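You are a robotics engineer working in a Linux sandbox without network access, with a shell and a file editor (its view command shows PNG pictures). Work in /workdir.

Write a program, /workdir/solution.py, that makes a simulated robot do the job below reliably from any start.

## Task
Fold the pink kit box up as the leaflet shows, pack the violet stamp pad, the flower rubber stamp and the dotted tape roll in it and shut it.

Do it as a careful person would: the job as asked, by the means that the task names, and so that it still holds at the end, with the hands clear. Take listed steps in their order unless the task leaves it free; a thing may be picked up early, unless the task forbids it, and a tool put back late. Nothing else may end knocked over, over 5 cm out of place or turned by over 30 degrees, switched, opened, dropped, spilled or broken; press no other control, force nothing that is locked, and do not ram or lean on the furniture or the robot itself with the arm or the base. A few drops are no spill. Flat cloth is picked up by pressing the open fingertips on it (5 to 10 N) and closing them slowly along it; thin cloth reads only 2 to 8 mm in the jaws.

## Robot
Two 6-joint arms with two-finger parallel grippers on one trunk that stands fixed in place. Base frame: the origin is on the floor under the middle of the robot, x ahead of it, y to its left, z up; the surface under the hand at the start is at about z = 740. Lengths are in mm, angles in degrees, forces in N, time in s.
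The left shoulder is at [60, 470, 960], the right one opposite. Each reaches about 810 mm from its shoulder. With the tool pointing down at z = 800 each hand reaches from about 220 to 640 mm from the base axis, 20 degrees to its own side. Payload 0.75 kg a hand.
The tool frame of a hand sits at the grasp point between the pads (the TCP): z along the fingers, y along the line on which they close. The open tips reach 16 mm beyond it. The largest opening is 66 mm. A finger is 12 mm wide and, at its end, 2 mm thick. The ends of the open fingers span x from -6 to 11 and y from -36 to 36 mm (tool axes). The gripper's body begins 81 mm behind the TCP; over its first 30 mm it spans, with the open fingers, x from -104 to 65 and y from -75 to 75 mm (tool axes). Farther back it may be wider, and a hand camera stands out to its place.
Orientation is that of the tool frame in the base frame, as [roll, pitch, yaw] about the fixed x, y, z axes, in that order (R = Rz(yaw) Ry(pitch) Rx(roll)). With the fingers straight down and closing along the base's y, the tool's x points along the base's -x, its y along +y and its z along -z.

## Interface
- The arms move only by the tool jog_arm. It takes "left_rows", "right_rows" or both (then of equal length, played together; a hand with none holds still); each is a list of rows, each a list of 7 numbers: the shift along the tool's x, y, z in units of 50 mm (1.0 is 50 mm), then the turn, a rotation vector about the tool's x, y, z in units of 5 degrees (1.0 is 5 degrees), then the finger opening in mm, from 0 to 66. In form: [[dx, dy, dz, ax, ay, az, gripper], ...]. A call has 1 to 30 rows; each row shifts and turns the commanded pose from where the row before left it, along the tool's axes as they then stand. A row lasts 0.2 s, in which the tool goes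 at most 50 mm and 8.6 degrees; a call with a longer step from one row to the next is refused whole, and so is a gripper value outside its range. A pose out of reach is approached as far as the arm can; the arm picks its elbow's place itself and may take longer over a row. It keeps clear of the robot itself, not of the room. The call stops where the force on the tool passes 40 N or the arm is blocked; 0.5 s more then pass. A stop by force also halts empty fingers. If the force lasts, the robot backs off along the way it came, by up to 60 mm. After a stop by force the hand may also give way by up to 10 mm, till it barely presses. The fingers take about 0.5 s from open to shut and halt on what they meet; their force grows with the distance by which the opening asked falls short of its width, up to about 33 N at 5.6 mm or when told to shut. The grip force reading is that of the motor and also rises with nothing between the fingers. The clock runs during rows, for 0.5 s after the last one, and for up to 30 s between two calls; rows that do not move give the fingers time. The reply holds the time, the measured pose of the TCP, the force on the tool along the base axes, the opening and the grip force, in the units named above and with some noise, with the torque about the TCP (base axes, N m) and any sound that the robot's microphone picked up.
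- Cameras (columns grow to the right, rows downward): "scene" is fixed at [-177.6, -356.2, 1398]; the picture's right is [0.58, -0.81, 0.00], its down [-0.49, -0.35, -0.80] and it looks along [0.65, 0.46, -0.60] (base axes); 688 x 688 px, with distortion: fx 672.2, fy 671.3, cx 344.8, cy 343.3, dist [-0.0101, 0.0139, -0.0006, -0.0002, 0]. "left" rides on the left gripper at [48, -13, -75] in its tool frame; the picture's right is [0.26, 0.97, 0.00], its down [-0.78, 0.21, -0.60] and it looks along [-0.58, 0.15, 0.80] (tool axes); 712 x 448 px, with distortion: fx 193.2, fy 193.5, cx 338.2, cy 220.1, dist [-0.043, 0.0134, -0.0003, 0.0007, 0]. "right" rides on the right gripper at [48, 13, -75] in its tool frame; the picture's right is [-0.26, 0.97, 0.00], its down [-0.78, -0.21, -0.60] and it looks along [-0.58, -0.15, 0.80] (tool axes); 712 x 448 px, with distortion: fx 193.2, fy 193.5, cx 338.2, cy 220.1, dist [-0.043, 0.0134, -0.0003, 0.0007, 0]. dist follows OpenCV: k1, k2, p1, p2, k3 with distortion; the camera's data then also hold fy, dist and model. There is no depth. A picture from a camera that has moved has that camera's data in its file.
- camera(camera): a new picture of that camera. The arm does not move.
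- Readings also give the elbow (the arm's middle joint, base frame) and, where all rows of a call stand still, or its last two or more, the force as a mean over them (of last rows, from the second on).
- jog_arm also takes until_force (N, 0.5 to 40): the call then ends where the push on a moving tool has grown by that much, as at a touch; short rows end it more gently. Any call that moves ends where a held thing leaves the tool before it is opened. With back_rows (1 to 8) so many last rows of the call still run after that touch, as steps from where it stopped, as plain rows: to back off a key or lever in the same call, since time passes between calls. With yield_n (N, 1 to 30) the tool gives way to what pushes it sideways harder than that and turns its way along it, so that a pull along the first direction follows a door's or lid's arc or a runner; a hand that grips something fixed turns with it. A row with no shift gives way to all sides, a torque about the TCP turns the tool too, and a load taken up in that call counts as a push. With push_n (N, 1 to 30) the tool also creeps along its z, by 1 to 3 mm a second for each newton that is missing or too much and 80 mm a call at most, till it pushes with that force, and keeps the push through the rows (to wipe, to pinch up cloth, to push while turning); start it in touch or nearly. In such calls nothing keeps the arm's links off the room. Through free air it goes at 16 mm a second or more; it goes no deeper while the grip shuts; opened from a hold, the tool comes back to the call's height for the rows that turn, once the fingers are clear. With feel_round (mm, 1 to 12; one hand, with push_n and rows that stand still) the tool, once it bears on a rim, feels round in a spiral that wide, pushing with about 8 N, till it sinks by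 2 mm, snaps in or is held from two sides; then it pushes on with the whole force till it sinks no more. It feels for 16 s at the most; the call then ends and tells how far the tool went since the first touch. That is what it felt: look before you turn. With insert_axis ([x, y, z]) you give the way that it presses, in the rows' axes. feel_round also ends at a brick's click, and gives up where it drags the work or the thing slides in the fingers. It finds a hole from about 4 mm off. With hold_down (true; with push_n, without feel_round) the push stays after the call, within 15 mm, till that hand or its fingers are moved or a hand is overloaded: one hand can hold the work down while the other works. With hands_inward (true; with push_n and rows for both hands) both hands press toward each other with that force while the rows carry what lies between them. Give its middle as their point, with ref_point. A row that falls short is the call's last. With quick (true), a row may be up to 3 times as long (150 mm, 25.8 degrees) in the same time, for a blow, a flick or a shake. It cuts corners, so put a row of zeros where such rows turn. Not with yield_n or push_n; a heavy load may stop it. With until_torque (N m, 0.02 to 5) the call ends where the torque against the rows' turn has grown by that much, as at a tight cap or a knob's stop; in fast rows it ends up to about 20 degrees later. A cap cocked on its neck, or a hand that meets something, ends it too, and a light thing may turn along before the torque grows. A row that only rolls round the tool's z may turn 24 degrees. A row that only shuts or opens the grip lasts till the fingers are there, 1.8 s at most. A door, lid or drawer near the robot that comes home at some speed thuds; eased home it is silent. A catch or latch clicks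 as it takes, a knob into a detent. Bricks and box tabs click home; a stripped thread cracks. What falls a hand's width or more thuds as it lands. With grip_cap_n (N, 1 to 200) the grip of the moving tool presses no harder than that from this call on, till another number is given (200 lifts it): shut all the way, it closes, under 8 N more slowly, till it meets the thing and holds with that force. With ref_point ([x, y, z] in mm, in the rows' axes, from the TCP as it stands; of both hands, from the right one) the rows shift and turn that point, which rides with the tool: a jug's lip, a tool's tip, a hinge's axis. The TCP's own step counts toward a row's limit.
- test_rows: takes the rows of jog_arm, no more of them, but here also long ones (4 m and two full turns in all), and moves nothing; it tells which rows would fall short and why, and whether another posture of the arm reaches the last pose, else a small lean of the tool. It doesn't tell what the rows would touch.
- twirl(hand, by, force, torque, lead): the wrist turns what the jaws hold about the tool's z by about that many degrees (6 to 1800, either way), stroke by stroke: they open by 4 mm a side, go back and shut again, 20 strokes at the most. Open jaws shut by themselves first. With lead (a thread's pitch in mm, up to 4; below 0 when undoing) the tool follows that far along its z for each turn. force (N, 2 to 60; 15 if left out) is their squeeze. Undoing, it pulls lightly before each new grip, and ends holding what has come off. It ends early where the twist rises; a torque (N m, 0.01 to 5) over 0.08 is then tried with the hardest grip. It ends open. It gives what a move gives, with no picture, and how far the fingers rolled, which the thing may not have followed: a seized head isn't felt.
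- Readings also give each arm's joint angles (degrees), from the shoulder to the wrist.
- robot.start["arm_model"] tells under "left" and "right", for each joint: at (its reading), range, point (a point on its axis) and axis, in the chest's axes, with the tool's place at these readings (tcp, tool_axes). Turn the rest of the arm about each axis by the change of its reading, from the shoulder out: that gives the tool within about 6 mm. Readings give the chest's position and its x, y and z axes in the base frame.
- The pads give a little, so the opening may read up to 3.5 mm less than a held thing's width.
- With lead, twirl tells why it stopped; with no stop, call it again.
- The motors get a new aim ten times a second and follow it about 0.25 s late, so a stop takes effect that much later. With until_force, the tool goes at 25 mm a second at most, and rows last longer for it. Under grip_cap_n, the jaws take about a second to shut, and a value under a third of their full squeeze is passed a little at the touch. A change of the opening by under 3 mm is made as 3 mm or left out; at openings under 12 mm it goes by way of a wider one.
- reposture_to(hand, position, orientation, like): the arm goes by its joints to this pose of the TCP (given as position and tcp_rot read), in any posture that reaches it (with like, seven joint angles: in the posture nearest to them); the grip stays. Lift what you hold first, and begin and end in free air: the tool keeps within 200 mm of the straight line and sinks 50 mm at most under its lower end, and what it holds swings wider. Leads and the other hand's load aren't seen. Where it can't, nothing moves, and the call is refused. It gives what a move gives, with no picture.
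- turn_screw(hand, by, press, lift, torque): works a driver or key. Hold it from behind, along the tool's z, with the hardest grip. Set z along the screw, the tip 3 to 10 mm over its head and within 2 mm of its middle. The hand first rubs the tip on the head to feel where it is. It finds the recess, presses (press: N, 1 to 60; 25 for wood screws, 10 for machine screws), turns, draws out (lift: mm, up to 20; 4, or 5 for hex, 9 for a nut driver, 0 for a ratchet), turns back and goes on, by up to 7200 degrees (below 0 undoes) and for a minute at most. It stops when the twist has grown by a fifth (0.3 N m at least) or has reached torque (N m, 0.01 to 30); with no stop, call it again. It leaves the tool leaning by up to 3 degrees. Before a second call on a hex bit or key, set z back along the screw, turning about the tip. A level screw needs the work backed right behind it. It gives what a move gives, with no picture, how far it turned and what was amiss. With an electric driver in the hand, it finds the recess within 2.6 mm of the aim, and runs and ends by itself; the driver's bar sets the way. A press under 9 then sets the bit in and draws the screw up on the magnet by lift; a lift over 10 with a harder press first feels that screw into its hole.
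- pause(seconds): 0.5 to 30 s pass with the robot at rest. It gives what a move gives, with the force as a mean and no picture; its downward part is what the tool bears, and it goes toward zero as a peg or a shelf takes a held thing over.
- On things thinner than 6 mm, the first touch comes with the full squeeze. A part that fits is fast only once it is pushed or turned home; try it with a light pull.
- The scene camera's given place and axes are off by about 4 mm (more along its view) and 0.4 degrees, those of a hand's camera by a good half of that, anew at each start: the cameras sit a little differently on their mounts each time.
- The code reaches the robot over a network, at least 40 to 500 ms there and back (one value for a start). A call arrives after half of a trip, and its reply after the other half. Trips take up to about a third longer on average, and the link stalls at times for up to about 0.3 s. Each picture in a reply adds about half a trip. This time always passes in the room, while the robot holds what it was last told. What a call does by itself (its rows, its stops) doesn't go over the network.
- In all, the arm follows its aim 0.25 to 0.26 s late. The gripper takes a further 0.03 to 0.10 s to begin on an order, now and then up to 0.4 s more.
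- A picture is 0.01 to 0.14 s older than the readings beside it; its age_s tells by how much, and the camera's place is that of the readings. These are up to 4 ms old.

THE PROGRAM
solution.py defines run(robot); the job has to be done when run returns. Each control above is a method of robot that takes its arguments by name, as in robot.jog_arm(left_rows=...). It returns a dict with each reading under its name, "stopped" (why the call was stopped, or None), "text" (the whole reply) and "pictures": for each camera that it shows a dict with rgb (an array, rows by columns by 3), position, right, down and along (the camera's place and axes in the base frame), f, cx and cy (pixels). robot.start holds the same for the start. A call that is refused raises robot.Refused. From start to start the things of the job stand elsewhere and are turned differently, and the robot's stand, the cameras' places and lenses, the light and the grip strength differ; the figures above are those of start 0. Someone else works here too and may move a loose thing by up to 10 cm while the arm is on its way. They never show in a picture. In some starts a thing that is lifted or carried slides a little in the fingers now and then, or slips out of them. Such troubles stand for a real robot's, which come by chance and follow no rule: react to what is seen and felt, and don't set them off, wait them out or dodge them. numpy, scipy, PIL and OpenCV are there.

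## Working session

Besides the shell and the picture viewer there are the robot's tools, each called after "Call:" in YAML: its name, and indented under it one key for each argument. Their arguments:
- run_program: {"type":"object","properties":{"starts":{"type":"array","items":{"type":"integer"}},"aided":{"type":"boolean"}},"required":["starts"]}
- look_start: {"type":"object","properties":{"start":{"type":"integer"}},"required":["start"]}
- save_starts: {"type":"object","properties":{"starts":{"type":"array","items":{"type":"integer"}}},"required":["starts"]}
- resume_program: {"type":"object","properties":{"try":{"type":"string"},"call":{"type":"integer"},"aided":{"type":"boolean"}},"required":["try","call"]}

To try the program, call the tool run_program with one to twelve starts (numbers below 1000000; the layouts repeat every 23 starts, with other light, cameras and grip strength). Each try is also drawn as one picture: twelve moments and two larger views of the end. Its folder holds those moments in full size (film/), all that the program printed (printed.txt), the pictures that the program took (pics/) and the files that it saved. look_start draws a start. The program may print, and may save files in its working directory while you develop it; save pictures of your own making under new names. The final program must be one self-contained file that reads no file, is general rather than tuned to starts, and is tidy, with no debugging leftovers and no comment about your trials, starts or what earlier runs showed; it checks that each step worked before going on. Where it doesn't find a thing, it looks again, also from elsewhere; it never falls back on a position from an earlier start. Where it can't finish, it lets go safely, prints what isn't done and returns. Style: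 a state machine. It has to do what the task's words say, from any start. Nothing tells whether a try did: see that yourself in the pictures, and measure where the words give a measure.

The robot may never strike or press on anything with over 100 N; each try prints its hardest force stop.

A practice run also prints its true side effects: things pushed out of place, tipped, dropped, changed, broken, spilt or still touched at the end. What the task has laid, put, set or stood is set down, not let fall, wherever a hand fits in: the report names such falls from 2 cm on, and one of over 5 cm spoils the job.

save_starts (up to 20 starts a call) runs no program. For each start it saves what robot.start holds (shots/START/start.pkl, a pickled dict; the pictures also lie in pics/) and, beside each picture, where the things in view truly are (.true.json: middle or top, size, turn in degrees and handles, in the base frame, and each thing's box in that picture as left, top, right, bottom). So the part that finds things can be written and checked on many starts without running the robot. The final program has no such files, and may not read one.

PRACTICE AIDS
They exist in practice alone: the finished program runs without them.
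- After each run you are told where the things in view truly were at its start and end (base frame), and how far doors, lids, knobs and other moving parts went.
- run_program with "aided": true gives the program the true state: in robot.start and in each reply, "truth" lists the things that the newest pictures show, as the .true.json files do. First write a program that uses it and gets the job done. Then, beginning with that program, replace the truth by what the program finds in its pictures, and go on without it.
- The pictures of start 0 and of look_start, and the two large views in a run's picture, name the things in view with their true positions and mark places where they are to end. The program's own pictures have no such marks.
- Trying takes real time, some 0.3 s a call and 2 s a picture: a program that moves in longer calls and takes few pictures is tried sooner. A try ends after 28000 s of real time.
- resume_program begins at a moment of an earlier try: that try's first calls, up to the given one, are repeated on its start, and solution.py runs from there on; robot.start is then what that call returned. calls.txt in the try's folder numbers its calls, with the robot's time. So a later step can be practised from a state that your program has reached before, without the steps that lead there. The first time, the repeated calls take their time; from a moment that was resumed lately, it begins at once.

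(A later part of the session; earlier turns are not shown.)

Call:
run_program:
  starts: [136,137,138,139,140,141,142,143,144,145,146,147]

```text
start 136: the program ran to its end; ended at 1903 s after 768 calls; force stops 0; side effects: none; picture: runs/094_start136/film.png
truly, at the start (base frame, mm): pink kit box middle [424.0, 5.0, 741.0], turned 14.0 degrees; violet stamp pad middle [334.0, -285.0, 748.0], turned -4.0 degrees; pink kit box inside top [424.0, 7.0, 743.0], turned 14.0 degrees; flower rubber stamp middle [417.0, -256.0, 749.0], turned -177.0 degrees; dotted tape roll middle [486.0, -372.0, 749.0], turned -4.0 degrees; pink kit box left side middle [311.0, -22.0, 741.0], turned to 0.0 degrees (shut 90.0, open 0.0); pink kit box left back ear middle [289.0, 71.0, 741.0], turned to 0.0 degrees (shut 90.0, open 0.0); pink kit box back wall middle [402.0, 99.0, 741.0], turned to -0.0 degrees (shut 90.0, open 0.0); pink kit box left front ear middle [334.0, -117.0, 741.0], turned to -0.0 degrees (shut 90.0, open 0.0); pink kit box left lid wing middle [277.0, 165.0, 741.0], turned to 0.0 degrees (shut 90.0, open 0.0); pink kit box front wall middle [447.0, -88.0, 741.0], turned to -0.0 degrees (shut 90.0, open 0.0); pink kit box lid middle [380.0, 187.0, 741.0], turned to -0.0 degrees (shut 90.0, open 0.0); pink kit box wall top middle [453.0, -115.0, 741.0], turned to -0.0 degrees (shut 90.0, open 0.0); pink kit box right side middle [537.0, 33.0, 741.0], turned to 0.0 degrees (shut 90.0, open 0.0); pink kit box right back ear middle [514.0, 126.0, 741.0], turned to 0.0 degrees (shut 90.0, open 0.0); pink kit box inner wall middle [460.0, -142.0, 741.0], turned to -0.0 degrees (shut 90.0, open 0.0)
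truly, at the end (base frame, mm): pink kit box middle [389.0, -108.0, 741.0], turned -1.0 degrees; violet stamp pad middle [388.0, -103.0, 751.0], turned -91.0 degrees; pink kit box inside top [389.0, -107.0, 743.0], turned -1.0 degrees; flower rubber stamp middle [338.0, -105.0, 752.0], turned 178.0 degrees; dotted tape roll middle [443.0, -107.0, 752.0], turned -7.0 degrees; red swatch pad middle [295.0, 530.0, 752.0], turned -90.0 degrees; spine bar middle [351.0, 530.0, 751.0], turned -90.0 degrees; purple swatch pad middle [419.0, 530.0, 752.0], turned -90.0 degrees; slatted paper rest middle [410.0, 530.0, 744.0], turned -90.0 degrees; pink kit box wall top middle [387.0, -177.0, 791.0], turned to 81.1 degrees (shut 90.0, open 0.0); pink kit box left front ear middle [325.0, -176.0, 766.0], turned to 89.6 degrees (shut 90.0, open 0.0); pink kit box front wall middle [387.0, -180.0, 766.0], turned to 89.5 degrees (shut 90.0, open 0.0); pink kit box inner wall middle [387.0, -173.0, 767.0], turned to 98.0 degrees (shut 90.0, open 0.0); pink kit box lid flap middle [388.0, -169.0, 764.0], turned to 84.5 degrees (shut 90.0, open 0.0); orange swatch pad middle [497.0, 530.0, 752.0], turned -90.0 degrees; pink kit box left side middle [297.0, -107.0, 766.0], turned to 89.8 degrees (shut 90.0, open 0.0)
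truly, parts that move: pink kit box left side turns from 90 (shut) to 0 (open) degrees: 0 at the start, 0 to 137.9 on the way, 89.8 at the end; pink kit box left back ear turns from 90 (shut) to 0 (open) degrees: 0 at the start, -7 to 146.7 on the way, 89.4 at the end; pink kit box back wall turns from 90 (shut) to 0 (open) degrees: -0 at the start, -0.8 to 90.5 on the way, 87.6 at the end; pink kit box left front ear turns from 90 (shut) to 0 (open) degrees: -0 at the start, -7 to 146.2 on the way, 89.6 at the end; pink kit box left lid wing turns from 90 (shut) to 0 (open) degrees: 0 at the start, -0.3 to 148.2 on the way, 88.6 at the end; pink kit box front wall turns from 90 (shut) to 0 (open) degrees: -0 at the start, -0.1 to 90.7 on the way, 89.5 at the end; pink kit box lid turns from 90 (shut) to 0 (open) degrees: -0 at the start, -4.8 to 95.3 on the way, 95.2 at the end; pink kit box wall top turns from 90 (shut) to 0 (open) degrees: -0 at the start, -0.1 to 98.6 on the way, 81.1 at the end
The box is folded, packed and shut.

start 137: the program ran to its end; ended at 2123 s after 850 calls; force stops 0; side effects: none; picture: runs/094_start137/film.png
truly, at the start (base frame, mm): pink kit box middle [467.0, 149.0, 741.0], turned -20.0 degrees; violet stamp pad middle [423.0, -130.0, 748.0], turned -103.0 degrees; pink kit box inside top [467.0, 150.0, 743.0], turned -20.0 degrees; flower rubber stamp middle [558.0, -77.0, 749.0], turned 12.0 degrees; dotted tape roll middle [518.0, -209.0, 749.0], turned -138.0 degrees; pink kit box left side middle [357.0, 188.0, 741.0], turned to 0.0 degrees (shut 90.0, open 0.0); pink kit box left back ear middle [390.0, 278.0, 741.0], turned to 0.0 degrees (shut 90.0, open 0.0); pink kit box left front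 ear middle [325.0, 97.0, 741.0], turned to -0.0 degrees (shut 90.0, open 0.0); pink kit box back wall middle [499.0, 239.0, 741.0], turned to -0.0 degrees (shut 90.0, open 0.0); pink kit box front wall middle [434.0, 58.0, 741.0], turned to -0.0 degrees (shut 90.0, open 0.0); pink kit box wall top middle [425.0, 32.0, 741.0], turned to -0.0 degrees (shut 90.0, open 0.0); pink kit box inner wall middle [415.0, 6.0, 741.0], turned to 0.0 degrees (shut 90.0, open 0.0); pink kit box left lid wing middle [432.0, 364.0, 741.0], turned to 0.0 degrees (shut 90.0, open 0.0); pink kit box lid middle [530.0, 325.0, 741.0], turned to 0.0 degrees (shut 90.0, open 0.0); pink kit box right side middle [576.0, 109.0, 741.0], turned to 0.0 degrees (shut 90.0, open 0.0); pink kit box right back ear middle [608.0, 199.0, 741.0], turned to 0.0 degrees (shut 90.0, open 0.0)
truly, at the end (base frame, mm): pink kit box middle [405.0, -103.0, 741.0], turned 0.0 degrees; violet stamp pad middle [406.0, -104.0, 751.0], turned 90.0 degrees; pink kit box inside top [405.0, -102.0, 743.0], turned 0.0 degrees; flower rubber stamp middle [351.0, -106.0, 752.0], turned 0.0 degrees; poster letter h middle [265.0, -579.0, 752.0], turned -90.0 degrees; spacing quad middle [343.0, -579.0, 749.0], turned -90.0 degrees; pink kit box wall top middle [405.0, -172.0, 791.0], turned to 81.2 degrees (shut 90.0, open 0.0); pink kit box left front ear middle [342.0, -172.0, 766.0], turned to 89.6 degrees (shut 90.0, open 0.0); pink kit box front wall middle [405.0, -175.0, 766.0], turned to 89.5 degrees (shut 90.0, open 0.0); pink kit box inner wall middle [405.0, -168.0, 767.0], turned to 97.9 degrees (shut 90.0, open 0.0); pink kit box lid flap middle [405.0, -164.0, 766.0], turned to 85.4 degrees (shut 90.0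, open 0.0); pink kit box left side middle [313.0, -103.0, 766.0], turned to 90.2 degrees (shut 90.0, open 0.0); pink kit box left lid wing middle [317.0, -99.0, 770.0], turned to 88.9 degrees (shut 90.0, open 0.0); poster letter n middle [421.0, -645.0, 752.0], turned -90.0 degrees; red swatch pad middle [395.0, 680.0, 752.0], turned -90.0 degrees; pink kit box lid middle [405.0, -96.0, 788.0], turned to 94.4 degrees (shut 90.0, open 0.0)
truly, parts that move: pink kit box left side turns from 90 (shut) to 0 (open) degrees: 0 at the start, 0 to 135.1 on the way, 90.2 at the end; pink kit box left back ear turns from 90 (shut) to 0 (open) degrees: 0 at the start, -2.5 to 146.6 on the way, 89.5 at the end; pink kit box left front ear turns from 90 (shut) to 0 (open) degrees: -0 at the start, -1.6 to 146.3 on the way, 89.6 at the end; pink kit box back wall turns from 90 (shut) to 0 (open) degrees: -0 at the start, -0.8 to 90.5 on the way, 87.5 at the end; pink kit box front wall turns from 90 (shut) to 0 (open) degrees: -0 at the start, -0.1 to 91.2 on the way, 89.5 at the end; pink kit box wall top turns from 90 (shut) to 0 (open) degrees: -0 at the start, -0.1 to 97.3 on the way, 81.2 at the end; pink kit box inner wall turns from 90 (shut) to 0 (open) degrees: 0 at the start, 0 to 108 on the way, 97.9 at the end; pink kit box left lid wing turns from 90 (shut) to 0 (open) degrees: 0 at the start, -2 to 149.6 on the way, 88.9 at the end
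fold the front: the inner wall is blocked
The box is folded, packed and shut.

start 138: the program ran to its end; ended at 2171 s after 819 calls; force stops 0; side effects: none; picture: runs/094_start138/film.png
truly, at the start (base frame, mm): pink kit box middle [388.0, 156.0, 741.0], turned 3.0 degrees; violet stamp pad middle [320.0, -96.0, 748.0], turned 113.0 degrees; pink kit box inside top [388.0, 158.0, 743.0], turned 3.0 degrees; flower rubber stamp middle [472.0, -64.0, 749.0], turned 50.0 degrees; dotted tape roll middle [525.0, -204.0, 749.0], turned 72.0 degrees; pink kit box left side middle [272.0, 151.0, 741.0], turned to 0.0 degrees (shut 90.0, open 0.0); pink kit box front wall middle [392.0, 60.0, 741.0], turned to -0.0 degrees (shut 90.0, open 0.0); pink kit box left front ear middle [277.0, 53.0, 741.0], turned to -0.0 degrees (shut 90.0, open 0.0); pink kit box wall top middle [394.0, 32.0, 741.0], turned to -0.0 degrees (shut 90.0, open 0.0); pink kit box back wall middle [384.0, 252.0, 741.0], turned to -0.0 degrees (shut 90.0, open 0.0); pink kit box left back ear middle [268.0, 246.0, 741.0], turned to 0.0 degrees (shut 90.0, open 0.0); pink kit box inner wall middle [395.0, 5.0, 741.0], turned to -0.0 degrees (shut 90.0, open 0.0); pink kit box right side middle [504.0, 161.0, 741.0], turned to 0.0 degrees (shut 90.0, open 0.0); pink kit box right front ear middle [508.0, 64.0, 741.0], turned to -0.0 degrees (shut 90.0, open 0.0); pink kit box right back ear middle [499.0, 257.0, 741.0], turned to 0.0 degrees (shut 90.0, open 0.0); pink kit box lid middle [379.0, 343.0, 741.0], turned to -0.0 degrees (shut 90.0, open 0.0)
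truly, at the end (base frame, mm): pink kit box middle [403.0, -113.0, 741.0], turned 1.0 degrees; violet stamp pad middle [404.0, -112.0, 751.0], turned 91.0 degrees; pink kit box inside top [403.0, -111.0, 743.0], turned 1.0 degrees; dotted tape roll middle [459.0, -113.0, 752.0], turned 75.0 degrees; pink kit box left front ear middle [342.0, -183.0, 766.0], turned to 89.6 degrees (shut 90.0, open 0.0); pink kit box wall top middle [404.0, -182.0, 791.0], turned to 80.5 degrees (shut 90.0, open 0.0); spacing quad middle [243.0, -629.0, 749.0], turned -90.0 degrees; pink kit box front wall middle [404.0, -185.0, 766.0], turned to 89.5 degrees (shut 90.0, open 0.0); pink kit box inner wall middle [404.0, -178.0, 768.0], turned to 98.5 degrees (shut 90.0, open 0.0); red swatch pad middle [295.0, 630.0, 752.0], turned -90.0 degrees; pink kit box lid flap middle [404.0, -173.0, 764.0], turned to 84.5 degrees (shut 90.0, open 0.0); poster letter h middle [165.0, -629.0, 752.0], turned -90.0 degrees; spine bar middle [351.0, 630.0, 751.0], turned -90.0 degrees; pink kit box left side middle [311.0, -115.0, 766.0], turned to 89.8 degrees (shut 90.0, open 0.0); pink kit box left lid wing middle [315.0, -110.0, 769.0], turned to 88.4 degrees (shut 90.0, open 0.0); purple swatch pad middle [419.0, 630.0, 752.0], turned -90.0 degrees
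truly, parts that move: pink kit box left side turns from 90 (shut) to 0 (open) degrees: 0 at the start, 0 to 135.5 on the way, 89.8 at the end; pink kit box front wall turns from 90 (shut) to 0 (open) degrees: -0 at the start, -0.1 to 90.5 on the way, 89.5 at the end; pink kit box left front ear turns from 90 (shut) to 0 (open) degrees: -0 at the start, -2.4 to 146.2 on the way, 89.6 at the end; pink kit box wall top turns from 90 (shut) to 0 (open) degrees: -0 at the start, -0.1 to 98.2 on the way, 80.5 at the end; pink kit box back wall turns from 90 (shut) to 0 (open) degrees: -0 at the start, -0.8 to 90.5 on the way, 87.6 at the end; pink kit box left back ear turns from 90 (shut) to 0 (open) degrees: 0 at the start, -2.2 to 147.2 on the way, 89.5 at the end; pink kit box inner wall turns from 90 (shut) to 0 (open) degrees: -0 at the start, -0 to 108.6 on the way, 98.5 at the end; pink kit box right side turns from 90 (shut) to 0 (open) degrees: 0 at the start, 0 to 140.7 on the way, 89.8 at the end
The box is folded, packed and shut.

start 139: the program ran to its end; ended at 1855 s after 742 calls; force stops 0; side effects: none; picture: runs/094_start139/film.png
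truly, at the start (base frame, mm): pink kit box middle [417.0, 82.0, 741.0], turned 1.0 degrees; violet stamp pad middle [397.0, -254.0, 748.0], turned 99.0 degrees; pink kit box inside top [416.0, 84.0, 743.0], turned 1.0 degrees; flower rubber stamp middle [592.0, -124.0, 749.0], turned -104.0 degrees; dotted tape roll middle [618.0, -196.0, 749.0], turned 80.0 degrees; pink kit box back wall middle [414.0, 179.0, 741.0], turned to -0.0 degrees (shut 90.0, open 0.0); pink kit box left side middle [300.0, 80.0, 741.0], turned to 0.0 degrees (shut 90.0, open 0.0); pink kit box left back ear middle [298.0, 175.0, 741.0], turned to 0.0 degrees (shut 90.0, open 0.0); pink kit box front wall middle [419.0, -14.0, 741.0], turned to -0.0 degrees (shut 90.0, open 0.0); pink kit box right side middle [533.0, 85.0, 741.0], turned to 0.0 degrees (shut 90.0, open 0.0); pink kit box lid middle [412.0, 270.0, 741.0], turned to -0.0 degrees (shut 90.0, open 0.0); pink kit box right back ear middle [530.0, 181.0, 741.0], turned to 0.0 degrees (shut 90.0, open 0.0); pink kit box wall top middle [419.0, -42.0, 741.0], turned to -0.0 degrees (shut 90.0, open 0.0); pink kit box left lid wing middle [307.0, 270.0, 741.0], turned to 0.0 degrees (shut 90.0, open 0.0); pink kit box left front ear middle [303.0, -18.0, 741.0], turned to -0.0 degrees (shut 90.0, open 0.0); pink kit box right lid wing middle [517.0, 275.0, 741.0], turned to 0.0 degrees (shut 90.0, open 0.0)
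truly, at the end (base frame, mm): pink kit box middle [397.0, -101.0, 741.0], turned 0.0 degrees; violet stamp pad middle [394.0, -96.0, 751.0], turned 90.0 degrees; pink kit box inside top [397.0, -99.0, 743.0], turned 0.0 degrees; flower rubber stamp middle [350.0, -95.0, 752.0], turned 0.0 degrees; red swatch pad middle [345.0, 580.0, 752.0], turned -90.0 degrees; spine bar middle [401.0, 580.0, 751.0], turned -90.0 degrees; pink kit box wall top middle [397.0, -169.0, 791.0], turned to 80.6 degrees (shut 90.0, open 0.0); pink kit box left front ear middle [334.0, -169.0, 766.0], turned to 89.6 degrees (shut 90.0, open 0.0); pink kit box front wall middle [397.0, -172.0, 766.0], turned to 89.5 degrees (shut 90.0, open 0.0); pink kit box inner wall middle [397.0, -165.0, 767.0], turned to 98.4 degrees (shut 90.0, open 0.0); pink kit box lid flap middle [397.0, -161.0, 764.0], turned to 84.5 degrees (shut 90.0, open 0.0); purple swatch pad middle [469.0, 580.0, 752.0], turned -90.0 degrees; slatted paper rest middle [460.0, 580.0, 744.0], turned -90.0 degrees; spacing quad middle [293.0, -679.0, 749.0], turned -90.0 degrees; pink kit box left side middle [305.0, -100.0, 766.0], turned to 89.8 degrees (shut 90.0, open 0.0); poster letter h middle [215.0, -679.0, 752.0], turned -90.0 degrees
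truly, parts that move: pink kit box back wall turns from 90 (shut) to 0 (open) degrees: -0 at the start, -0.8 to 90.5 on the way, 87.6 at the end; pink kit box left side turns from 90 (shut) to 0 (open) degrees: 0 at the start, 0 to 136.1 on the way, 89.8 at the end; pink kit box left back ear turns from 90 (shut) to 0 (open) degrees: 0 at the start, -3.3 to 147 on the way, 89.4 at the end; pink kit box front wall turns from 90 (shut) to 0 (open) degrees: -0 at the start, -0.1 to 90.5 on the way, 89.5 at the end; pink kit box right side turns from 90 (shut) to 0 (open) degrees: 0 at the start, 0 to 139.4 on the way, 89.7 at the end; pink kit box lid turns from 90 (shut) to 0 (open) degrees: -0 at the start, -4.1 to 95.3 on the way, 95.2 at the end; pink kit box right back ear turns from 90 (shut) to 0 (open) degrees: 0 at the start, -10 to 147.3 on the way, 89.4 at the end; pink kit box wall top turns from 90 (shut) to 0 (open) degrees: -0 at the start, -0.1 to 98.6 on the way, 80.6 at the end
The box is folded, packed and shut.

start 140: the program ran to its end; ended at 1987 s after 810 calls; force stops 0; side effects: none; picture: runs/094_start140/film.png
truly, at the start (base frame, mm): pink kit box middle [452.0, 18.0, 741.0], turned -18.0 degrees; violet stamp pad middle [312.0, -181.0, 748.0], turned -14.0 degrees; pink kit box inside top [453.0, 20.0, 743.0], turned -18.0 degrees; flower rubber stamp middle [508.0, -218.0, 749.0], turned -102.0 degrees; dotted tape roll middle [413.0, -328.0, 749.0], turned -96.0 degrees; pink kit box left side middle [342.0, 53.0, 741.0], turned to 0.0 degrees (shut 90.0, open 0.0); pink kit box left front ear middle [312.0, -40.0, 741.0], turned to -0.0 degrees (shut 90.0, open 0.0); pink kit box left back ear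 middle [371.0, 145.0, 741.0], turned to 0.0 degrees (shut 90.0, open 0.0); pink kit box front wall middle [423.0, -73.0, 741.0], turned to -0.0 degrees (shut 90.0, open 0.0); pink kit box wall top middle [415.0, -100.0, 741.0], turned to -0.0 degrees (shut 90.0, open 0.0); pink kit box inner wall middle [407.0, -126.0, 741.0], turned to -0.0 degrees (shut 90.0, open 0.0); pink kit box back wall middle [481.0, 110.0, 741.0], turned to -0.0 degrees (shut 90.0, open 0.0); pink kit box left lid wing middle [409.0, 232.0, 741.0], turned to 0.0 degrees (shut 90.0, open 0.0); pink kit box right front ear middle [534.0, -110.0, 741.0], turned to -0.0 degrees (shut 90.0, open 0.0); pink kit box lid middle [509.0, 197.0, 741.0], turned to -0.0 degrees (shut 90.0, open 0.0); pink kit box right side middle [563.0, -17.0, 741.0], turned to 0.0 degrees (shut 90.0, open 0.0)
truly, at the end (base frame, mm): pink kit box middle [399.0, -86.0, 741.0], turned -2.0 degrees; violet stamp pad middle [397.0, -85.0, 751.0], turned -92.0 degrees; pink kit box inside top [399.0, -85.0, 743.0], turned -2.0 degrees; dotted tape roll middle [454.0, -82.0, 752.0], turned 22.0 degrees; red swatch pad middle [295.0, 580.0, 752.0], turned -90.0 degrees; spine bar middle [351.0, 580.0, 751.0], turned -90.0 degrees; purple swatch pad middle [419.0, 580.0, 752.0], turned -90.0 degrees; slatted paper rest middle [410.0, 580.0, 744.0], turned -90.0 degrees; pink kit box wall top middle [397.0, -155.0, 791.0], turned to 80.6 degrees (shut 90.0, open 0.0); pink kit box left front ear middle [334.0, -153.0, 766.0], turned to 89.6 degrees (shut 90.0, open 0.0); pink kit box front wall middle [396.0, -158.0, 766.0], turned to 89.5 degrees (shut 90.0, open 0.0); pink kit box inner wall middle [397.0, -151.0,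 767.0], turned to 98.5 degrees (shut 90.0, open 0.0); pink kit box lid flap middle [397.0, -147.0, 764.0], turned to 84.5 degrees (shut 90.0, open 0.0); orange swatch pad middle [497.0, 580.0, 752.0], turned -90.0 degrees; spacing quad middle [243.0, -679.0, 749.0], turned -90.0 degrees; poster letter h middle [165.0, -679.0, 752.0], turned -90.0 degrees
truly, parts that move: pink kit box left side turns from 90 (shut) to 0 (open) degrees: 0 at the start, 0 to 139.4 on the way, 89.7 at the end; pink kit box left front ear turns from 90 (shut) to 0 (open) degrees: -0 at the start, -10.1 to 146.9 on the way, 89.6 at the end; pink kit box left back ear turns from 90 (shut) to 0 (open) degrees: 0 at the start, -10.1 to 146.6 on the way, 89.4 at the end; pink kit box front wall turns from 90 (shut) to 0 (open) degrees: -0 at the start, -0.1 to 90.5 on the way, 89.5 at the end; pink kit box wall top turns from 90 (shut) to 0 (open) degrees: -0 at the start, -0.1 to 98.6 on the way, 80.6 at the end; pink kit box inner wall turns from 90 (shut) to 0 (open) degrees: -0 at the start, -0.5 to 108.5 on the way, 98.5 at the end; pink kit box back wall turns from 90 (shut) to 0 (open) degrees: -0 at the start, -0.8 to 90.5 on the way, 87.6 at the end; pink kit box left lid wing turns from 90 (shut) to 0 (open) degrees: 0 at the start, -0.6 to 147.5 on the way, 88.1 at the end
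place the blank: the stamp pad is not in the fingers
The box is folded, packed and shut.

start 141: the program ran to its end; ended at 2075 s after 786 calls; force stops 0; side effects: none; picture: runs/094_start141/film.png
truly, at the start (base frame, mm): pink kit box middle [392.0, 198.0, 741.0], turned -2.0 degrees; violet stamp pad middle [494.0, -183.0, 748.0], turned -4.0 degrees; pink kit box inside top [392.0, 200.0, 743.0], turned -2.0 degrees; flower rubber stamp middle [468.0, -32.0, 749.0], turned 159.0 degrees; dotted tape roll middle [546.0, -16.0, 749.0], turned 24.0 degrees; pink kit box right back ear middle [511.0, 290.0, 741.0], turned to 0.0 degrees (shut 90.0, open 0.0); pink kit box right lid wing middle [503.0, 385.0, 741.0], turned to 0.0 degrees (shut 90.0, open 0.0); pink kit box back wall middle [395.0, 294.0, 741.0], turned to -0.0 degrees (shut 90.0, open 0.0); pink kit box lid middle [398.0, 385.0, 741.0], turned to -0.0 degrees (shut 90.0, open 0.0); pink kit box right side middle [508.0, 194.0, 741.0], turned to 0.0 degrees (shut 90.0, open 0.0); pink kit box lid flap middle [401.0, 472.0, 741.0], turned to 0.0 degrees (shut 90.0, open 0.0); pink kit box left lid wing middle [292.0, 392.0, 741.0], turned to 0.0 degrees (shut 90.0, open 0.0); pink kit box left back ear middle [279.0, 298.0, 741.0], turned to 0.0 degrees (shut 90.0, open 0.0); pink kit box right front ear middle [504.0, 97.0, 741.0], turned to -0.0 degrees (shut 90.0, open 0.0); pink kit box left side middle [275.0, 202.0, 741.0], turned to -0.0 degrees (shut 90.0, open 0.0); pink kit box front wall middle [388.0, 102.0, 741.0], turned to -0.0 degrees (shut 90.0, open 0.0)
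truly, at the end (base frame, mm): pink kit box middle [395.0, -108.0, 741.0], turned -2.0 degrees; violet stamp pad middle [395.0, -109.0, 751.0], turned -92.0 degrees; pink kit box inside top [395.0, -106.0, 743.0], turned -2.0 degrees; flower rubber stamp middle [339.0, -105.0, 752.0], turned 88.0 degrees; spacing quad middle [293.0, -579.0, 749.0], turned -90.0 degrees; poster letter h middle [215.0, -579.0, 752.0], turned -90.0 degrees; pink kit box wall top middle [393.0, -176.0, 791.0], turned to 80.6 degrees (shut 90.0, open 0.0); pink kit box left front ear middle [331.0, -174.0, 766.0], turned to 89.6 degrees (shut 90.0, open 0.0); pink kit box front wall middle [393.0, -179.0, 766.0], turned to 89.5 degrees (shut 90.0, open 0.0); pink kit box inner wall middle [393.0, -172.0, 767.0], turned to 98.5 degrees (shut 90.0, open 0.0); pink kit box lid flap middle [393.0, -168.0, 764.0], turned to 84.5 degrees (shut 90.0, open 0.0); poster letter n middle [371.0, -645.0, 752.0], turned -90.0 degrees; pink kit box left side middle [304.0, -105.0, 766.0], turned to 89.9 degrees (shut 90.0, open 0.0); pink kit box left lid wing middle [308.0, -100.0, 769.0], turned to 88.7 degrees (shut 90.0, open 0.0); red swatch pad middle [345.0, 680.0, 752.0], turned -90.0 degrees; pink kit box lid middle [395.0, -101.0, 787.0], turned to 95.2 degrees (shut 90.0, open 0.0)
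truly, parts that move: pink kit box right back ear turns from 90 (shut) to 0 (open) degrees: 0 at the start, -7.7 to 147.3 on the way, 89.4 at the end; pink kit box right lid wing turns from 90 (shut) to 0 (open) degrees: 0 at the start, 0 to 149.9 on the way, 88.9 at the end; pink kit box back wall turns from 90 (shut) to 0 (open) degrees: -0 at the start, -0.7 to 90.5 on the way, 87.6 at the end; pink kit box lid turns from 90 (shut) to 0 (open) degrees: -0 at the start, -3.4 to 95.3 on the way, 95.2 at the end; pink kit box right side turns from 90 (shut) to 0 (open) degrees: 0 at the start, 0 to 138.3 on the way, 89.8 at the end; pink kit box lid flap turns from 90 (shut) to 0 (open) degrees: 0 at the start, -18.4 to 131.2 on the way, 84.5 at the end; pink kit box left lid wing turns from 90 (shut) to 0 (open) degrees: 0 at the start, -0.7 to 148.6 on the way, 88.7 at the end; pink kit box left back ear turns from 90 (shut) to 0 (open) degrees: 0 at the start, -2.9 to 147.2 on the way, 89.4 at the end
place the blank: the rubber stamp is not in the fingers
The box is folded, packed and shut.

start 142: the program ran to its end; ended at 1918 s after 804 calls; force stops 0; side effects: none; picture: runs/094_start142/film.png
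truly, at the start (base frame, mm): pink kit box middle [392.0, 9.0, 741.0], turned -3.0 degrees; violet stamp pad middle [444.0, -259.0, 748.0], turned 48.0 degrees; pink kit box inside top [392.0, 10.0, 743.0], turned -3.0 degrees; flower rubber stamp middle [455.0, -347.0, 749.0], turned 93.0 degrees; dotted tape roll middle [534.0, -282.0, 749.0], turned 161.0 degrees; pink kit box left side middle [276.0, 14.0, 741.0], turned to 0.0 degrees (shut 90.0, open 0.0); pink kit box back wall middle [396.0, 105.0, 741.0], turned to -0.0 degrees (shut 90.0, open 0.0); pink kit box left back ear middle [280.0, 109.0, 741.0], turned to 0.0 degrees (shut 90.0, open 0.0); pink kit box front wall middle [388.0, -87.0, 741.0], turned to -0.0 degrees (shut 90.0, open 0.0); pink kit box left front ear middle [272.0, -84.0, 741.0], turned to -0.0 degrees (shut 90.0, open 0.0); pink kit box wall top middle [387.0, -115.0, 741.0], turned to -0.0 degrees (shut 90.0, open 0.0); pink kit box lid middle [400.0, 196.0, 741.0], turned to -0.0 degrees (shut 90.0, open 0.0); pink kit box right side middle [508.0, 4.0, 741.0], turned to 0.0 degrees (shut 90.0, open 0.0); pink kit box left lid wing middle [295.0, 203.0, 741.0], turned to 0.0 degrees (shut 90.0, open 0.0); pink kit box right back ear middle [512.0, 99.0, 741.0], turned to 0.0 degrees (shut 90.0, open 0.0); pink kit box inner wall middle [385.0, -143.0, 741.0], turned to -0.0 degrees (shut 90.0, open 0.0)
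truly, at the end (base frame, mm): pink kit box middle [392.0, -101.0, 741.0], turned -3.0 degrees; violet stamp pad middle [392.0, -96.0, 751.0], turned 86.0 degrees; pink kit box inside top [392.0, -99.0, 743.0], turned -3.0 degrees; dotted tape roll middle [448.0, -101.0, 752.0], turned 158.0 degrees; red swatch pad middle [295.0, 530.0, 752.0], turned -90.0 degrees; spine bar middle [351.0, 530.0, 751.0], turned -90.0 degrees; purple swatch pad middle [419.0, 530.0, 752.0], turned -90.0 degrees; slatted paper rest middle [410.0, 530.0, 744.0], turned -90.0 degrees; pink kit box wall top middle [388.0, -170.0, 791.0], turned to 80.1 degrees (shut 90.0, open 0.0); pink kit box left front ear middle [326.0, -166.0, 766.0], turned to 89.6 degrees (shut 90.0, open 0.0); pink kit box front wall middle [388.0, -173.0, 766.0], turned to 89.5 degrees (shut 90.0, open 0.0); pink kit box inner wall middle [388.0, -166.0, 768.0], turned to 98.9 degrees (shut 90.0, open 0.0); pink kit box lid flap middle [389.0, -161.0, 765.0], turned to 85.0 degrees (shut 90.0, open 0.0); orange swatch pad middle [497.0, 530.0, 752.0], turned -90.0 degrees; pink kit box left side middle [301.0, -96.0, 766.0], turned to 89.7 degrees (shut 90.0, open 0.0); pink kit box left lid wing middle [305.0, -91.0, 769.0], turned to 88.5 degrees (shut 90.0, open 0.0)
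truly, parts that move: pink kit box left side turns from 90 (shut) to 0 (open) degrees: 0 at the start, 0 to 136 on the way, 89.7 at the end; pink kit box back wall turns from 90 (shut) to 0 (open) degrees: -0 at the start, -0.7 to 90.5 on the way, 87.6 at the end; pink kit box left back ear turns from 90 (shut) to 0 (open) degrees: 0 at the start, -3.1 to 147.3 on the way, 89.4 at the end; pink kit box front wall turns from 90 (shut) to 0 (open) degrees: -0 at the start, -0.1 to 90.8 on the way, 89.5 at the end; pink kit box left front ear turns from 90 (shut) to 0 (open) degrees: -0 at the start, -3.1 to 146.6 on the way, 89.6 at the end; pink kit box wall top turns from 90 (shut) to 0 (open) degrees: -0 at the start, -0.1 to 97.8 on the way, 80.1 at the end; pink kit box lid turns from 90 (shut) to 0 (open) degrees: -0 at the start, -3.7 to 94.9 on the way, 94.7 at the end; pink kit box right side turns from 90 (shut) to 0 (open) degrees: 0 at the start, 0 to 140.2 on the way, 89.7 at the end
The box is folded, packed and shut.

start 143: the program ran to its end; ended at 1962 s after 808 calls; force stops 0; side effects: none; picture: runs/094_start143/film.png
truly, at the start (base frame, mm): pink kit box middle [409.0, 91.0, 741.0], turned 4.0 degrees; violet stamp pad middle [439.0, -271.0, 748.0], turned -97.0 degrees; pink kit box inside top [409.0, 93.0, 743.0], turned 4.0 degrees; flower rubber stamp middle [359.0, -169.0, 749.0], turned -69.0 degrees; dotted tape roll middle [459.0, -158.0, 749.0], turned 148.0 degrees; pink kit box left side middle [293.0, 83.0, 741.0], turned to 0.0 degrees (shut 90.0, open 0.0); pink kit box left front ear middle [301.0, -14.0, 741.0], turned to -0.0 degrees (shut 90.0, open 0.0); pink kit box front wall middle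 [416.0, -5.0, 741.0], turned to -0.0 degrees (shut 90.0, open 0.0); pink kit box left back ear middle [286.0, 178.0, 741.0], turned to 0.0 degrees (shut 90.0, open 0.0); pink kit box back wall middle [402.0, 187.0, 741.0], turned to -0.0 degrees (shut 90.0, open 0.0); pink kit box wall top middle [418.0, -33.0, 741.0], turned to -0.0 degrees (shut 90.0, open 0.0); pink kit box inner wall middle [420.0, -60.0, 741.0], turned to -0.0 degrees (shut 90.0, open 0.0); pink kit box right side middle [525.0, 100.0, 741.0], turned to 0.0 degrees (shut 90.0, open 0.0); pink kit box left lid wing middle [290.0, 273.0, 741.0], turned to 0.0 degrees (shut 90.0, open 0.0); pink kit box lid middle [395.0, 278.0, 741.0], turned to -0.0 degrees (shut 90.0, open 0.0); pink kit box right front ear middle [532.0, 3.0, 741.0], turned to -0.0 degrees (shut 90.0, open 0.0)
truly, at the end (base frame, mm): pink kit box middle [397.0, -109.0, 741.0], turned -1.0 degrees; violet stamp pad middle [397.0, -102.0, 751.0], turned -91.0 degrees; pink kit box inside top [397.0, -108.0, 743.0], turned -1.0 degrees; flower rubber stamp middle [343.0, -108.0, 752.0], turned -91.0 degrees; dotted tape roll middle [453.0, -106.0, 752.0], turned 148.0 degrees; red swatch pad middle [295.0, 580.0, 752.0], turned -90.0 degrees; spine bar middle [351.0, 580.0, 751.0], turned -90.0 degrees; pink kit box wall top middle [395.0, -178.0, 791.0], turned to 79.8 degrees (shut 90.0, open 0.0); pink kit box left front ear middle [333.0, -176.0, 766.0], turned to 89.6 degrees (shut 90.0, open 0.0); purple swatch pad middle [419.0, 580.0, 752.0], turned -90.0 degrees; slatted paper rest middle [410.0, 580.0, 744.0], turned -90.0 degrees; pink kit box front wall middle [395.0, -181.0, 766.0], turned to 89.5 degrees (shut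 90.0, open 0.0); pink kit box inner wall middle [395.0, -174.0, 768.0], turned to 99.3 degrees (shut 90.0, open 0.0); pink kit box lid flap middle [396.0, -169.0, 764.0], turned to 84.6 degrees (shut 90.0, open 0.0); orange swatch pad middle [497.0, 580.0, 752.0], turned -90.0 degrees; spacing quad middle [243.0, -679.0, 749.0], turned -90.0 degrees
truly, parts that move: pink kit box left side turns from 90 (shut) to 0 (open) degrees: 0 at the start, 0 to 136.8 on the way, 89.8 at the end; pink kit box left front ear turns from 90 (shut) to 0 (open) degrees: -0 at the start, -4.7 to 146.5 on the way, 89.6 at the end; pink kit box front wall turns from 90 (shut) to 0 (open) degrees: -0 at the start, -0.1 to 90.7 on the way, 89.5 at the end; pink kit box left back ear turns from 90 (shut) to 0 (open) degrees: 0 at the start, -4.7 to 146.5 on the way, 89.4 at the end; pink kit box back wall turns from 90 (shut) to 0 (open) degrees: -0 at the start, -0.8 to 90.5 on the way, 87.6 at the end; pink kit box wall top turns from 90 (shut) to 0 (open) degrees: -0 at the start, -0.1 to 97 on the way, 79.8 at the end; pink kit box inner wall turns from 90 (shut) to 0 (open) degrees: -0 at the start, -0 to 108.8 on the way, 99.3 at the end; pink kit box right side turns from 90 (shut) to 0 (open) degrees: 0 at the start, 0 to 140.6 on the way, 89.8 at the end
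The box is folded, packed and shut.

start 144: the program ran to its end; ended at 1853 s after 773 calls; force stops 0; side effects: none; picture: runs/094_start144/film.png
truly, at the start (base frame, mm): pink kit box middle [419.0, 54.0, 741.0], turned 22.0 degrees; violet stamp pad middle [342.0, -351.0, 748.0], turned -14.0 degrees; pink kit box inside top [418.0, 56.0, 743.0], turned 22.0 degrees; flower rubber stamp middle [475.0, -371.0, 749.0], turned 63.0 degrees; dotted tape roll middle [421.0, -194.0, 749.0], turned 96.0 degrees; pink kit box left side middle [311.0, 11.0, 741.0], turned to 0.0 degrees (shut 90.0, open 0.0); pink kit box left back ear middle [275.0, 100.0, 741.0], turned to 0.0 degrees (shut 90.0, open 0.0); pink kit box left front ear middle [347.0, -80.0, 741.0], turned to -0.0 degrees (shut 90.0, open 0.0); pink kit box back wall middle [383.0, 143.0, 741.0], turned to -0.0 degrees (shut 90.0, open 0.0); pink kit box front wall middle [455.0, -35.0, 741.0], turned to -0.0 degrees (shut 90.0, open 0.0); pink kit box wall top middle [465.0, -61.0, 741.0], turned to -0.0 degrees (shut 90.0, open 0.0); pink kit box left lid wing middle [250.0, 191.0, 741.0], turned to 0.0 degrees (shut 90.0, open 0.0); pink kit box inner wall middle [475.0, -87.0, 741.0], turned to -0.0 degrees (shut 90.0, open 0.0); pink kit box lid middle [349.0, 228.0, 741.0], turned to -0.0 degrees (shut 90.0, open 0.0); pink kit box right side middle [526.0, 97.0, 741.0], turned to 0.0 degrees (shut 90.0, open 0.0); pink kit box right back ear middle [491.0, 186.0, 741.0], turned to 0.0 degrees (shut 90.0, open 0.0)
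truly, at the end (base frame, mm): pink kit box middle [393.0, -102.0, 741.0], turned -1.0 degrees; violet stamp pad middle [394.0, -100.0, 751.0], turned -91.0 degrees; pink kit box inside top [393.0, -100.0, 743.0], turned -1.0 degrees; flower rubber stamp middle [344.0, -103.0, 752.0], turned -2.0 degrees; dotted tape roll middle [443.0, -101.0, 752.0], turned -143.0 degrees; red swatch pad middle [295.0, 530.0, 752.0], turned -90.0 degrees; spine bar middle [351.0, 530.0, 751.0], turned -90.0 degrees; purple swatch pad middle [419.0, 530.0, 752.0], turned -90.0 degrees; slatted paper rest middle [410.0, 530.0, 744.0], turned -90.0 degrees; pink kit box wall top middle [392.0, -170.0, 791.0], turned to 80.1 degrees (shut 90.0, open 0.0); pink kit box left front ear middle [329.0, -169.0, 766.0], turned to 89.6 degrees (shut 90.0, open 0.0); pink kit box front wall middle [391.0, -173.0, 766.0], turned to 89.5 degrees (shut 90.0, open 0.0); pink kit box inner wall middle [392.0, -166.0, 768.0], turned to 99.0 degrees (shut 90.0, open 0.0); orange swatch pad middle [497.0, 530.0, 752.0], turned -90.0 degrees; pink kit box lid flap middle [392.0, -162.0, 764.0], turned to 84.5 degrees (shut 90.0, open 0.0); pink kit box left side middle [301.0, -100.0, 766.0], turned to 89.7 degrees (shut 90.0, open 0.0)
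truly, parts that move: pink kit box left side turns from 90 (shut) to 0 (open) degrees: 0 at the start, 0 to 135.7 on the way, 89.7 at the end; pink kit box left back ear turns from 90 (shut) to 0 (open) degrees: 0 at the start, -2.6 to 146.8 on the way, 89.4 at the end; pink kit box left front ear turns from 90 (shut) to 0 (open) degrees: -0 at the start, -2.6 to 146.5 on the way, 89.6 at the end; pink kit box back wall turns from 90 (shut) to 0 (open) degrees: -0 at the start, -0.7 to 90.5 on the way, 87.6 at the end; pink kit box front wall turns from 90 (shut) to 0 (open) degrees: -0 at the start, -0.1 to 90.6 on the way, 89.5 at the end; pink kit box wall top turns from 90 (shut) to 0 (open) degrees: -0 at the start, -0 to 98.4 on the way, 80.1 at the end; pink kit box left lid wing turns from 90 (shut) to 0 (open) degrees: 0 at the start, -0.6 to 148.3 on the way, 88.6 at the end; pink kit box inner wall turns from 90 (shut) to 0 (open) degrees: -0 at the start, -0 to 109.2 on the way, 99 at the end
The box is folded, packed and shut.

start 145: the program ran to its end; ended at 1874 s after 757 calls; force stops 0; side effects: none; picture: runs/094_start145/film.png
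truly, at the start (base frame, mm): pink kit box middle [388.0, 61.0, 741.0], turned -24.0 degrees; violet stamp pad middle [584.0, -258.0, 748.0], turned 163.0 degrees; pink kit box inside top [389.0, 62.0, 743.0], turned -24.0 degrees; flower rubber stamp middle [446.0, -246.0, 749.0], turned -15.0 degrees; dotted tape roll middle [315.0, -192.0, 749.0], turned -94.0 degrees; pink kit box left front ear middle [243.0, 18.0, 741.0], turned to -0.0 degrees (shut 90.0, open 0.0); pink kit box front wall middle [350.0, -28.0, 741.0], turned to -0.0 degrees (shut 90.0, open 0.0); pink kit box left side middle [282.0, 107.0, 741.0], turned to 0.0 degrees (shut 90.0, open 0.0); pink kit box wall top middle [339.0, -53.0, 741.0], turned to -0.0 degrees (shut 90.0, open 0.0); pink kit box inner wall middle [328.0, -78.0, 741.0], turned to -0.0 degrees (shut 90.0, open 0.0); pink kit box right front ear middle [456.0, -75.0, 741.0], turned to -0.0 degrees (shut 90.0, open 0.0); pink kit box left back ear middle [320.0, 195.0, 741.0], turned to 0.0 degrees (shut 90.0, open 0.0); pink kit box back wall middle [427.0, 149.0, 741.0], turned to -0.0 degrees (shut 90.0, open 0.0); pink kit box right side middle [495.0, 14.0, 741.0], turned to 0.0 degrees (shut 90.0, open 0.0); pink kit box right back ear middle [533.0, 102.0, 741.0], turned to 0.0 degrees (shut 90.0, open 0.0); pink kit box left lid wing middle [367.0, 277.0, 741.0], turned to 0.0 degrees (shut 90.0, open 0.0)
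truly, at the end (base frame, mm): pink kit box middle [400.0, -107.0, 741.0], turned 0.0 degrees; violet stamp pad middle [400.0, -105.0, 751.0], turned 90.0 degrees; pink kit box inside top [400.0, -105.0, 743.0], turned 0.0 degrees; flower rubber stamp middle [349.0, -103.0, 752.0], turned -91.0 degrees; dotted tape roll middle [458.0, -106.0, 752.0], turned -95.0 degrees; red swatch pad middle [295.0, 580.0, 752.0], turned -90.0 degrees; spine bar middle [351.0, 580.0, 751.0], turned -90.0 degrees; pink kit box wall top middle [400.0, -175.0, 791.0], turned to 80.7 degrees (shut 90.0, open 0.0); pink kit box left front ear middle [337.0, -175.0, 766.0], turned to 89.6 degrees (shut 90.0, open 0.0); pink kit box front wall middle [400.0, -179.0, 766.0], turned to 89.5 degrees (shut 90.0, open 0.0); purple swatch pad middle [419.0, 580.0, 752.0], turned -90.0 degrees; pink kit box inner wall middle [400.0, -172.0, 767.0], turned to 98.3 degrees (shut 90.0, open 0.0); slatted paper rest middle [410.0, 580.0, 744.0], turned -90.0 degrees; pink kit box lid flap middle [400.0, -167.0, 764.0], turned to 84.5 degrees (shut 90.0, open 0.0); pink kit box left side middle [309.0, -106.0, 766.0], turned to 89.8 degrees (shut 90.0, open 0.0); spacing quad middle [243.0, -679.0, 749.0], turned -90.0 degrees
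truly, parts that move: pink kit box left front ear turns from 90 (shut) to 0 (open) degrees: -0 at the start, -6.4 to 146.2 on the way, 89.6 at the end; pink kit box front wall turns from 90 (shut) to 0 (open) degrees: -0 at the start, -0.1 to 90.6 on the way, 89.5 at the end; pink kit box left side turns from 90 (shut) to 0 (open) degrees: 0 at the start, 0 to 137.6 on the way, 89.8 at the end; pink kit box wall top turns from 90 (shut) to 0 (open) degrees: -0 at the start, -0.1 to 98.6 on the way, 80.7 at the end; pink kit box inner wall turns from 90 (shut) to 0 (open) degrees: -0 at the start, -0.7 to 109.3 on the way, 98.3 at the end; pink kit box right front ear turns from 90 (shut) to 0 (open) degrees: -0 at the start, -14.6 to 129.4 on the way, 89.6 at the end; pink kit box left back ear turns from 90 (shut) to 0 (open) degrees: 0 at the start, -6.4 to 146.4 on the way, 89.4 at the end; pink kit box back wall turns from 90 (shut) to 0 (open) degrees: -0 at the start, -0.7 to 90.5 on the way, 87.6 at the end
The box is folded, packed and shut.

start 146: the program ran to its end; ended at 2151 s after 799 calls; force stops 0; side effects: none; picture: runs/094_start146/film.png
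truly, at the start (base frame, mm): pink kit box middle [391.0, 147.0, 741.0], turned -25.0 degrees; violet stamp pad middle [390.0, -134.0, 748.0], turned -143.0 degrees; pink kit box inside top [392.0, 148.0, 743.0], turned -25.0 degrees; flower rubber stamp middle [498.0, -317.0, 749.0], turned -27.0 degrees; dotted tape roll middle [562.0, -237.0, 749.0], turned 20.0 degrees; pink kit box back wall middle [432.0, 234.0, 741.0], turned to -0.0 degrees (shut 90.0, open 0.0); pink kit box front wall middle [350.0, 60.0, 741.0], turned to -0.0 degrees (shut 90.0, open 0.0); pink kit box left side middle [286.0, 197.0, 741.0], turned to 0.0 degrees (shut 90.0, open 0.0); pink kit box right side middle [496.0, 97.0, 741.0], turned to 0.0 degrees (shut 90.0, open 0.0); pink kit box left back ear middle [327.0, 283.0, 741.0], turned to 0.0 degrees (shut 90.0, open 0.0); pink kit box wall top middle [338.0, 35.0, 741.0], turned to -0.0 degrees (shut 90.0, open 0.0); pink kit box right back ear middle [537.0, 183.0, 741.0], turned to 0.0 degrees (shut 90.0, open 0.0); pink kit box left front ear middle [244.0, 109.0, 741.0], turned to -0.0 degrees (shut 90.0, open 0.0); pink kit box inner wall middle [326.0, 10.0, 741.0], turned to 0.0 degrees (shut 90.0, open 0.0); pink kit box right front ear middle [454.0, 9.0, 741.0], turned to -0.0 degrees (shut 90.0, open 0.0); pink kit box lid middle [471.0, 316.0, 741.0], turned to 0.0 degrees (shut 90.0, open 0.0)
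truly, at the end (base frame, mm): pink kit box middle [397.0, -116.0, 741.0], turned -5.0 degrees; violet stamp pad middle [394.0, -111.0, 751.0], turned -95.0 degrees; pink kit box inside top [397.0, -114.0, 743.0], turned -5.0 degrees; flower rubber stamp middle [341.0, -113.0, 752.0], turned -4.0 degrees; red swatch pad middle [295.0, 580.0, 752.0], turned -90.0 degrees; spine bar middle [351.0, 580.0, 751.0], turned -90.0 degrees; pink kit box wall top middle [391.0, -184.0, 791.0], turned to 81.1 degrees (shut 90.0, open 0.0); pink kit box left front ear middle [329.0, -179.0, 766.0], turned to 89.6 degrees (shut 90.0, open 0.0); pink kit box front wall middle [391.0, -187.0, 766.0], turned to 89.5 degrees (shut 90.0, open 0.0); purple swatch pad middle [419.0, 580.0, 752.0], turned -90.0 degrees; pink kit box inner wall middle [392.0, -180.0, 767.0], turned to 97.9 degrees (shut 90.0, open 0.0); slatted paper rest middle [410.0, 580.0, 744.0], turned -90.0 degrees; pink kit box lid flap middle [392.0, -176.0, 764.0], turned to 84.5 degrees (shut 90.0, open 0.0); spacing quad middle [243.0, -679.0, 749.0], turned -90.0 degrees; pink kit box left side middle [306.0, -108.0, 766.0], turned to 90.1 degrees (shut 90.0, open 0.0); orange swatch pad middle [497.0, 580.0, 752.0], turned -90.0 degrees
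truly, parts that move: pink kit box back wall turns from 90 (shut) to 0 (open) degrees: -0 at the start, -0.6 to 90.5 on the way, 87.6 at the end; pink kit box front wall turns from 90 (shut) to 0 (open) degrees: -0 at the start, -0.1 to 90.5 on the way, 89.5 at the end; pink kit box left side turns from 90 (shut) to 0 (open) degrees: 0 at the start, 0 to 137.6 on the way, 90.1 at the end; pink kit box right side turns from 90 (shut) to 0 (open) degrees: 0 at the start, 0 to 140.6 on the way, 89.8 at the end; pink kit box left back ear turns from 90 (shut) to 0 (open) degrees: 0 at the start, -6.6 to 146.6 on the way, 89.4 at the end; pink kit box wall top turns from 90 (shut) to 0 (open) degrees: -0 at the start, -0.1 to 98.5 on the way, 81.1 at the end; pink kit box right back ear turns from 90 (shut) to 0 (open) degrees: 0 at the start, -12.5 to 147.5 on the way, 89.4 at the end; pink kit box left front ear turns from 90 (shut) to 0 (open) degrees: -0 at the start, -6.6 to 146.1 on the way, 89.6 at the end
The box is folded, packed and shut.

start 147: the program ran to its end; ended at 2039 s after 795 calls; force stops 0; side effects: none; picture: runs/094_start147/film.png
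truly, at the start (base frame, mm): pink kit box middle [363.0, 126.0, 741.0], turned -37.0 degrees; violet stamp pad middle [406.0, -178.0, 748.0], turned 25.0 degrees; pink kit box inside top [364.0, 127.0, 743.0], turned -37.0 degrees; flower rubber stamp middle [509.0, -76.0, 749.0], turned 58.0 degrees; dotted tape roll middle [316.0, -140.0, 749.0], turned -28.0 degrees; pink kit box back wall middle [421.0, 203.0, 741.0], turned to -0.0 degrees (shut 90.0, open 0.0); pink kit box left side middle [270.0, 196.0, 741.0], turned to 0.0 degrees (shut 90.0, open 0.0); pink kit box left back ear middle [328.0, 272.0, 741.0], turned to 0.0 degrees (shut 90.0, open 0.0); pink kit box right side middle [456.0, 56.0, 741.0], turned to 0.0 degrees (shut 90.0, open 0.0); pink kit box right back ear middle [513.0, 133.0, 741.0], turned to 0.0 degrees (shut 90.0, open 0.0); pink kit box front wall middle [305.0, 49.0, 741.0], turned to -0.0 degrees (shut 90.0, open 0.0); pink kit box lid middle [476.0, 276.0, 741.0], turned to -0.0 degrees (shut 90.0, open 0.0); pink kit box wall top middle [289.0, 26.0, 741.0], turned to -0.0 degrees (shut 90.0, open 0.0); pink kit box left front ear middle [212.0, 117.0, 741.0], turned to -0.0 degrees (shut 90.0, open 0.0); pink kit box left lid wing middle [393.0, 341.0, 741.0], turned to 0.0 degrees (shut 90.0, open 0.0); pink kit box right front ear middle [398.0, -22.0, 741.0], turned to -0.0 degrees (shut 90.0, open 0.0)
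truly, at the end (base frame, mm): pink kit box middle [401.0, -87.0, 741.0], turned 0.0 degrees; violet stamp pad middle [401.0, -83.0, 751.0], turned 89.0 degrees; pink kit box inside top [401.0, -86.0, 743.0], turned 0.0 degrees; flower rubber stamp middle [348.0, -87.0, 752.0], turned 0.0 degrees; red swatch pad middle [245.0, 630.0, 752.0], turned -90.0 degrees; spine bar middle [301.0, 630.0, 751.0], turned -90.0 degrees; pink kit box wall top middle [401.0, -156.0, 791.0], turned to 80.1 degrees (shut 90.0, open 0.0); pink kit box left front ear middle [338.0, -155.0, 766.0], turned to 89.6 degrees (shut 90.0, open 0.0); purple swatch pad middle [369.0, 630.0, 752.0], turned -90.0 degrees; slatted paper rest middle [360.0, 630.0, 744.0], turned -90.0 degrees; spacing quad middle [193.0, -629.0, 749.0], turned -90.0 degrees; pink kit box front wall middle [400.0, -159.0, 766.0], turned to 89.5 degrees (shut 90.0, open 0.0); pink kit box inner wall middle [401.0, -152.0, 768.0], turned to 99.0 degrees (shut 90.0, open 0.0); pink kit box lid flap middle [401.0, -147.0, 764.0], turned to 84.6 degrees (shut 90.0, open 0.0); orange swatch pad middle [447.0, 630.0, 752.0], turned -90.0 degrees; poster letter n middle [271.0, -695.0, 752.0], turned -90.0 degrees
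truly, parts that move: pink kit box back wall turns from 90 (shut) to 0 (open) degrees: -0 at the start, -0.7 to 90.5 on the way, 87.6 at the end; pink kit box left side turns from 90 (shut) to 0 (open) degrees: 0 at the start, 0 to 135.8 on the way, 89.8 at the end; pink kit box left back ear turns from 90 (shut) to 0 (open) degrees: 0 at the start, -2.8 to 146.9 on the way, 89.4 at the end; pink kit box right side turns from 90 (shut) to 0 (open) degrees: 0 at the start, 0 to 141.3 on the way, 89.8 at the end; pink kit box right back ear turns from 90 (shut) to 0 (open) degrees: 0 at the start, -14.1 to 147.4 on the way, 89.4 at the end; pink kit box front wall turns from 90 (shut) to 0 (open) degrees: -0 at the start, -0.1 to 90.6 on the way, 89.5 at the end; pink kit box lid turns from 90 (shut) to 0 (open) degrees: -0 at the start, -4.1 to 95.3 on the way, 95.1 at the end; pink kit box wall top turns from 90 (shut) to 0 (open) degrees: -0 at the start, -0.1 to 98.2 on the way, 80.1 at the end
The box is folded, packed and shut.
```

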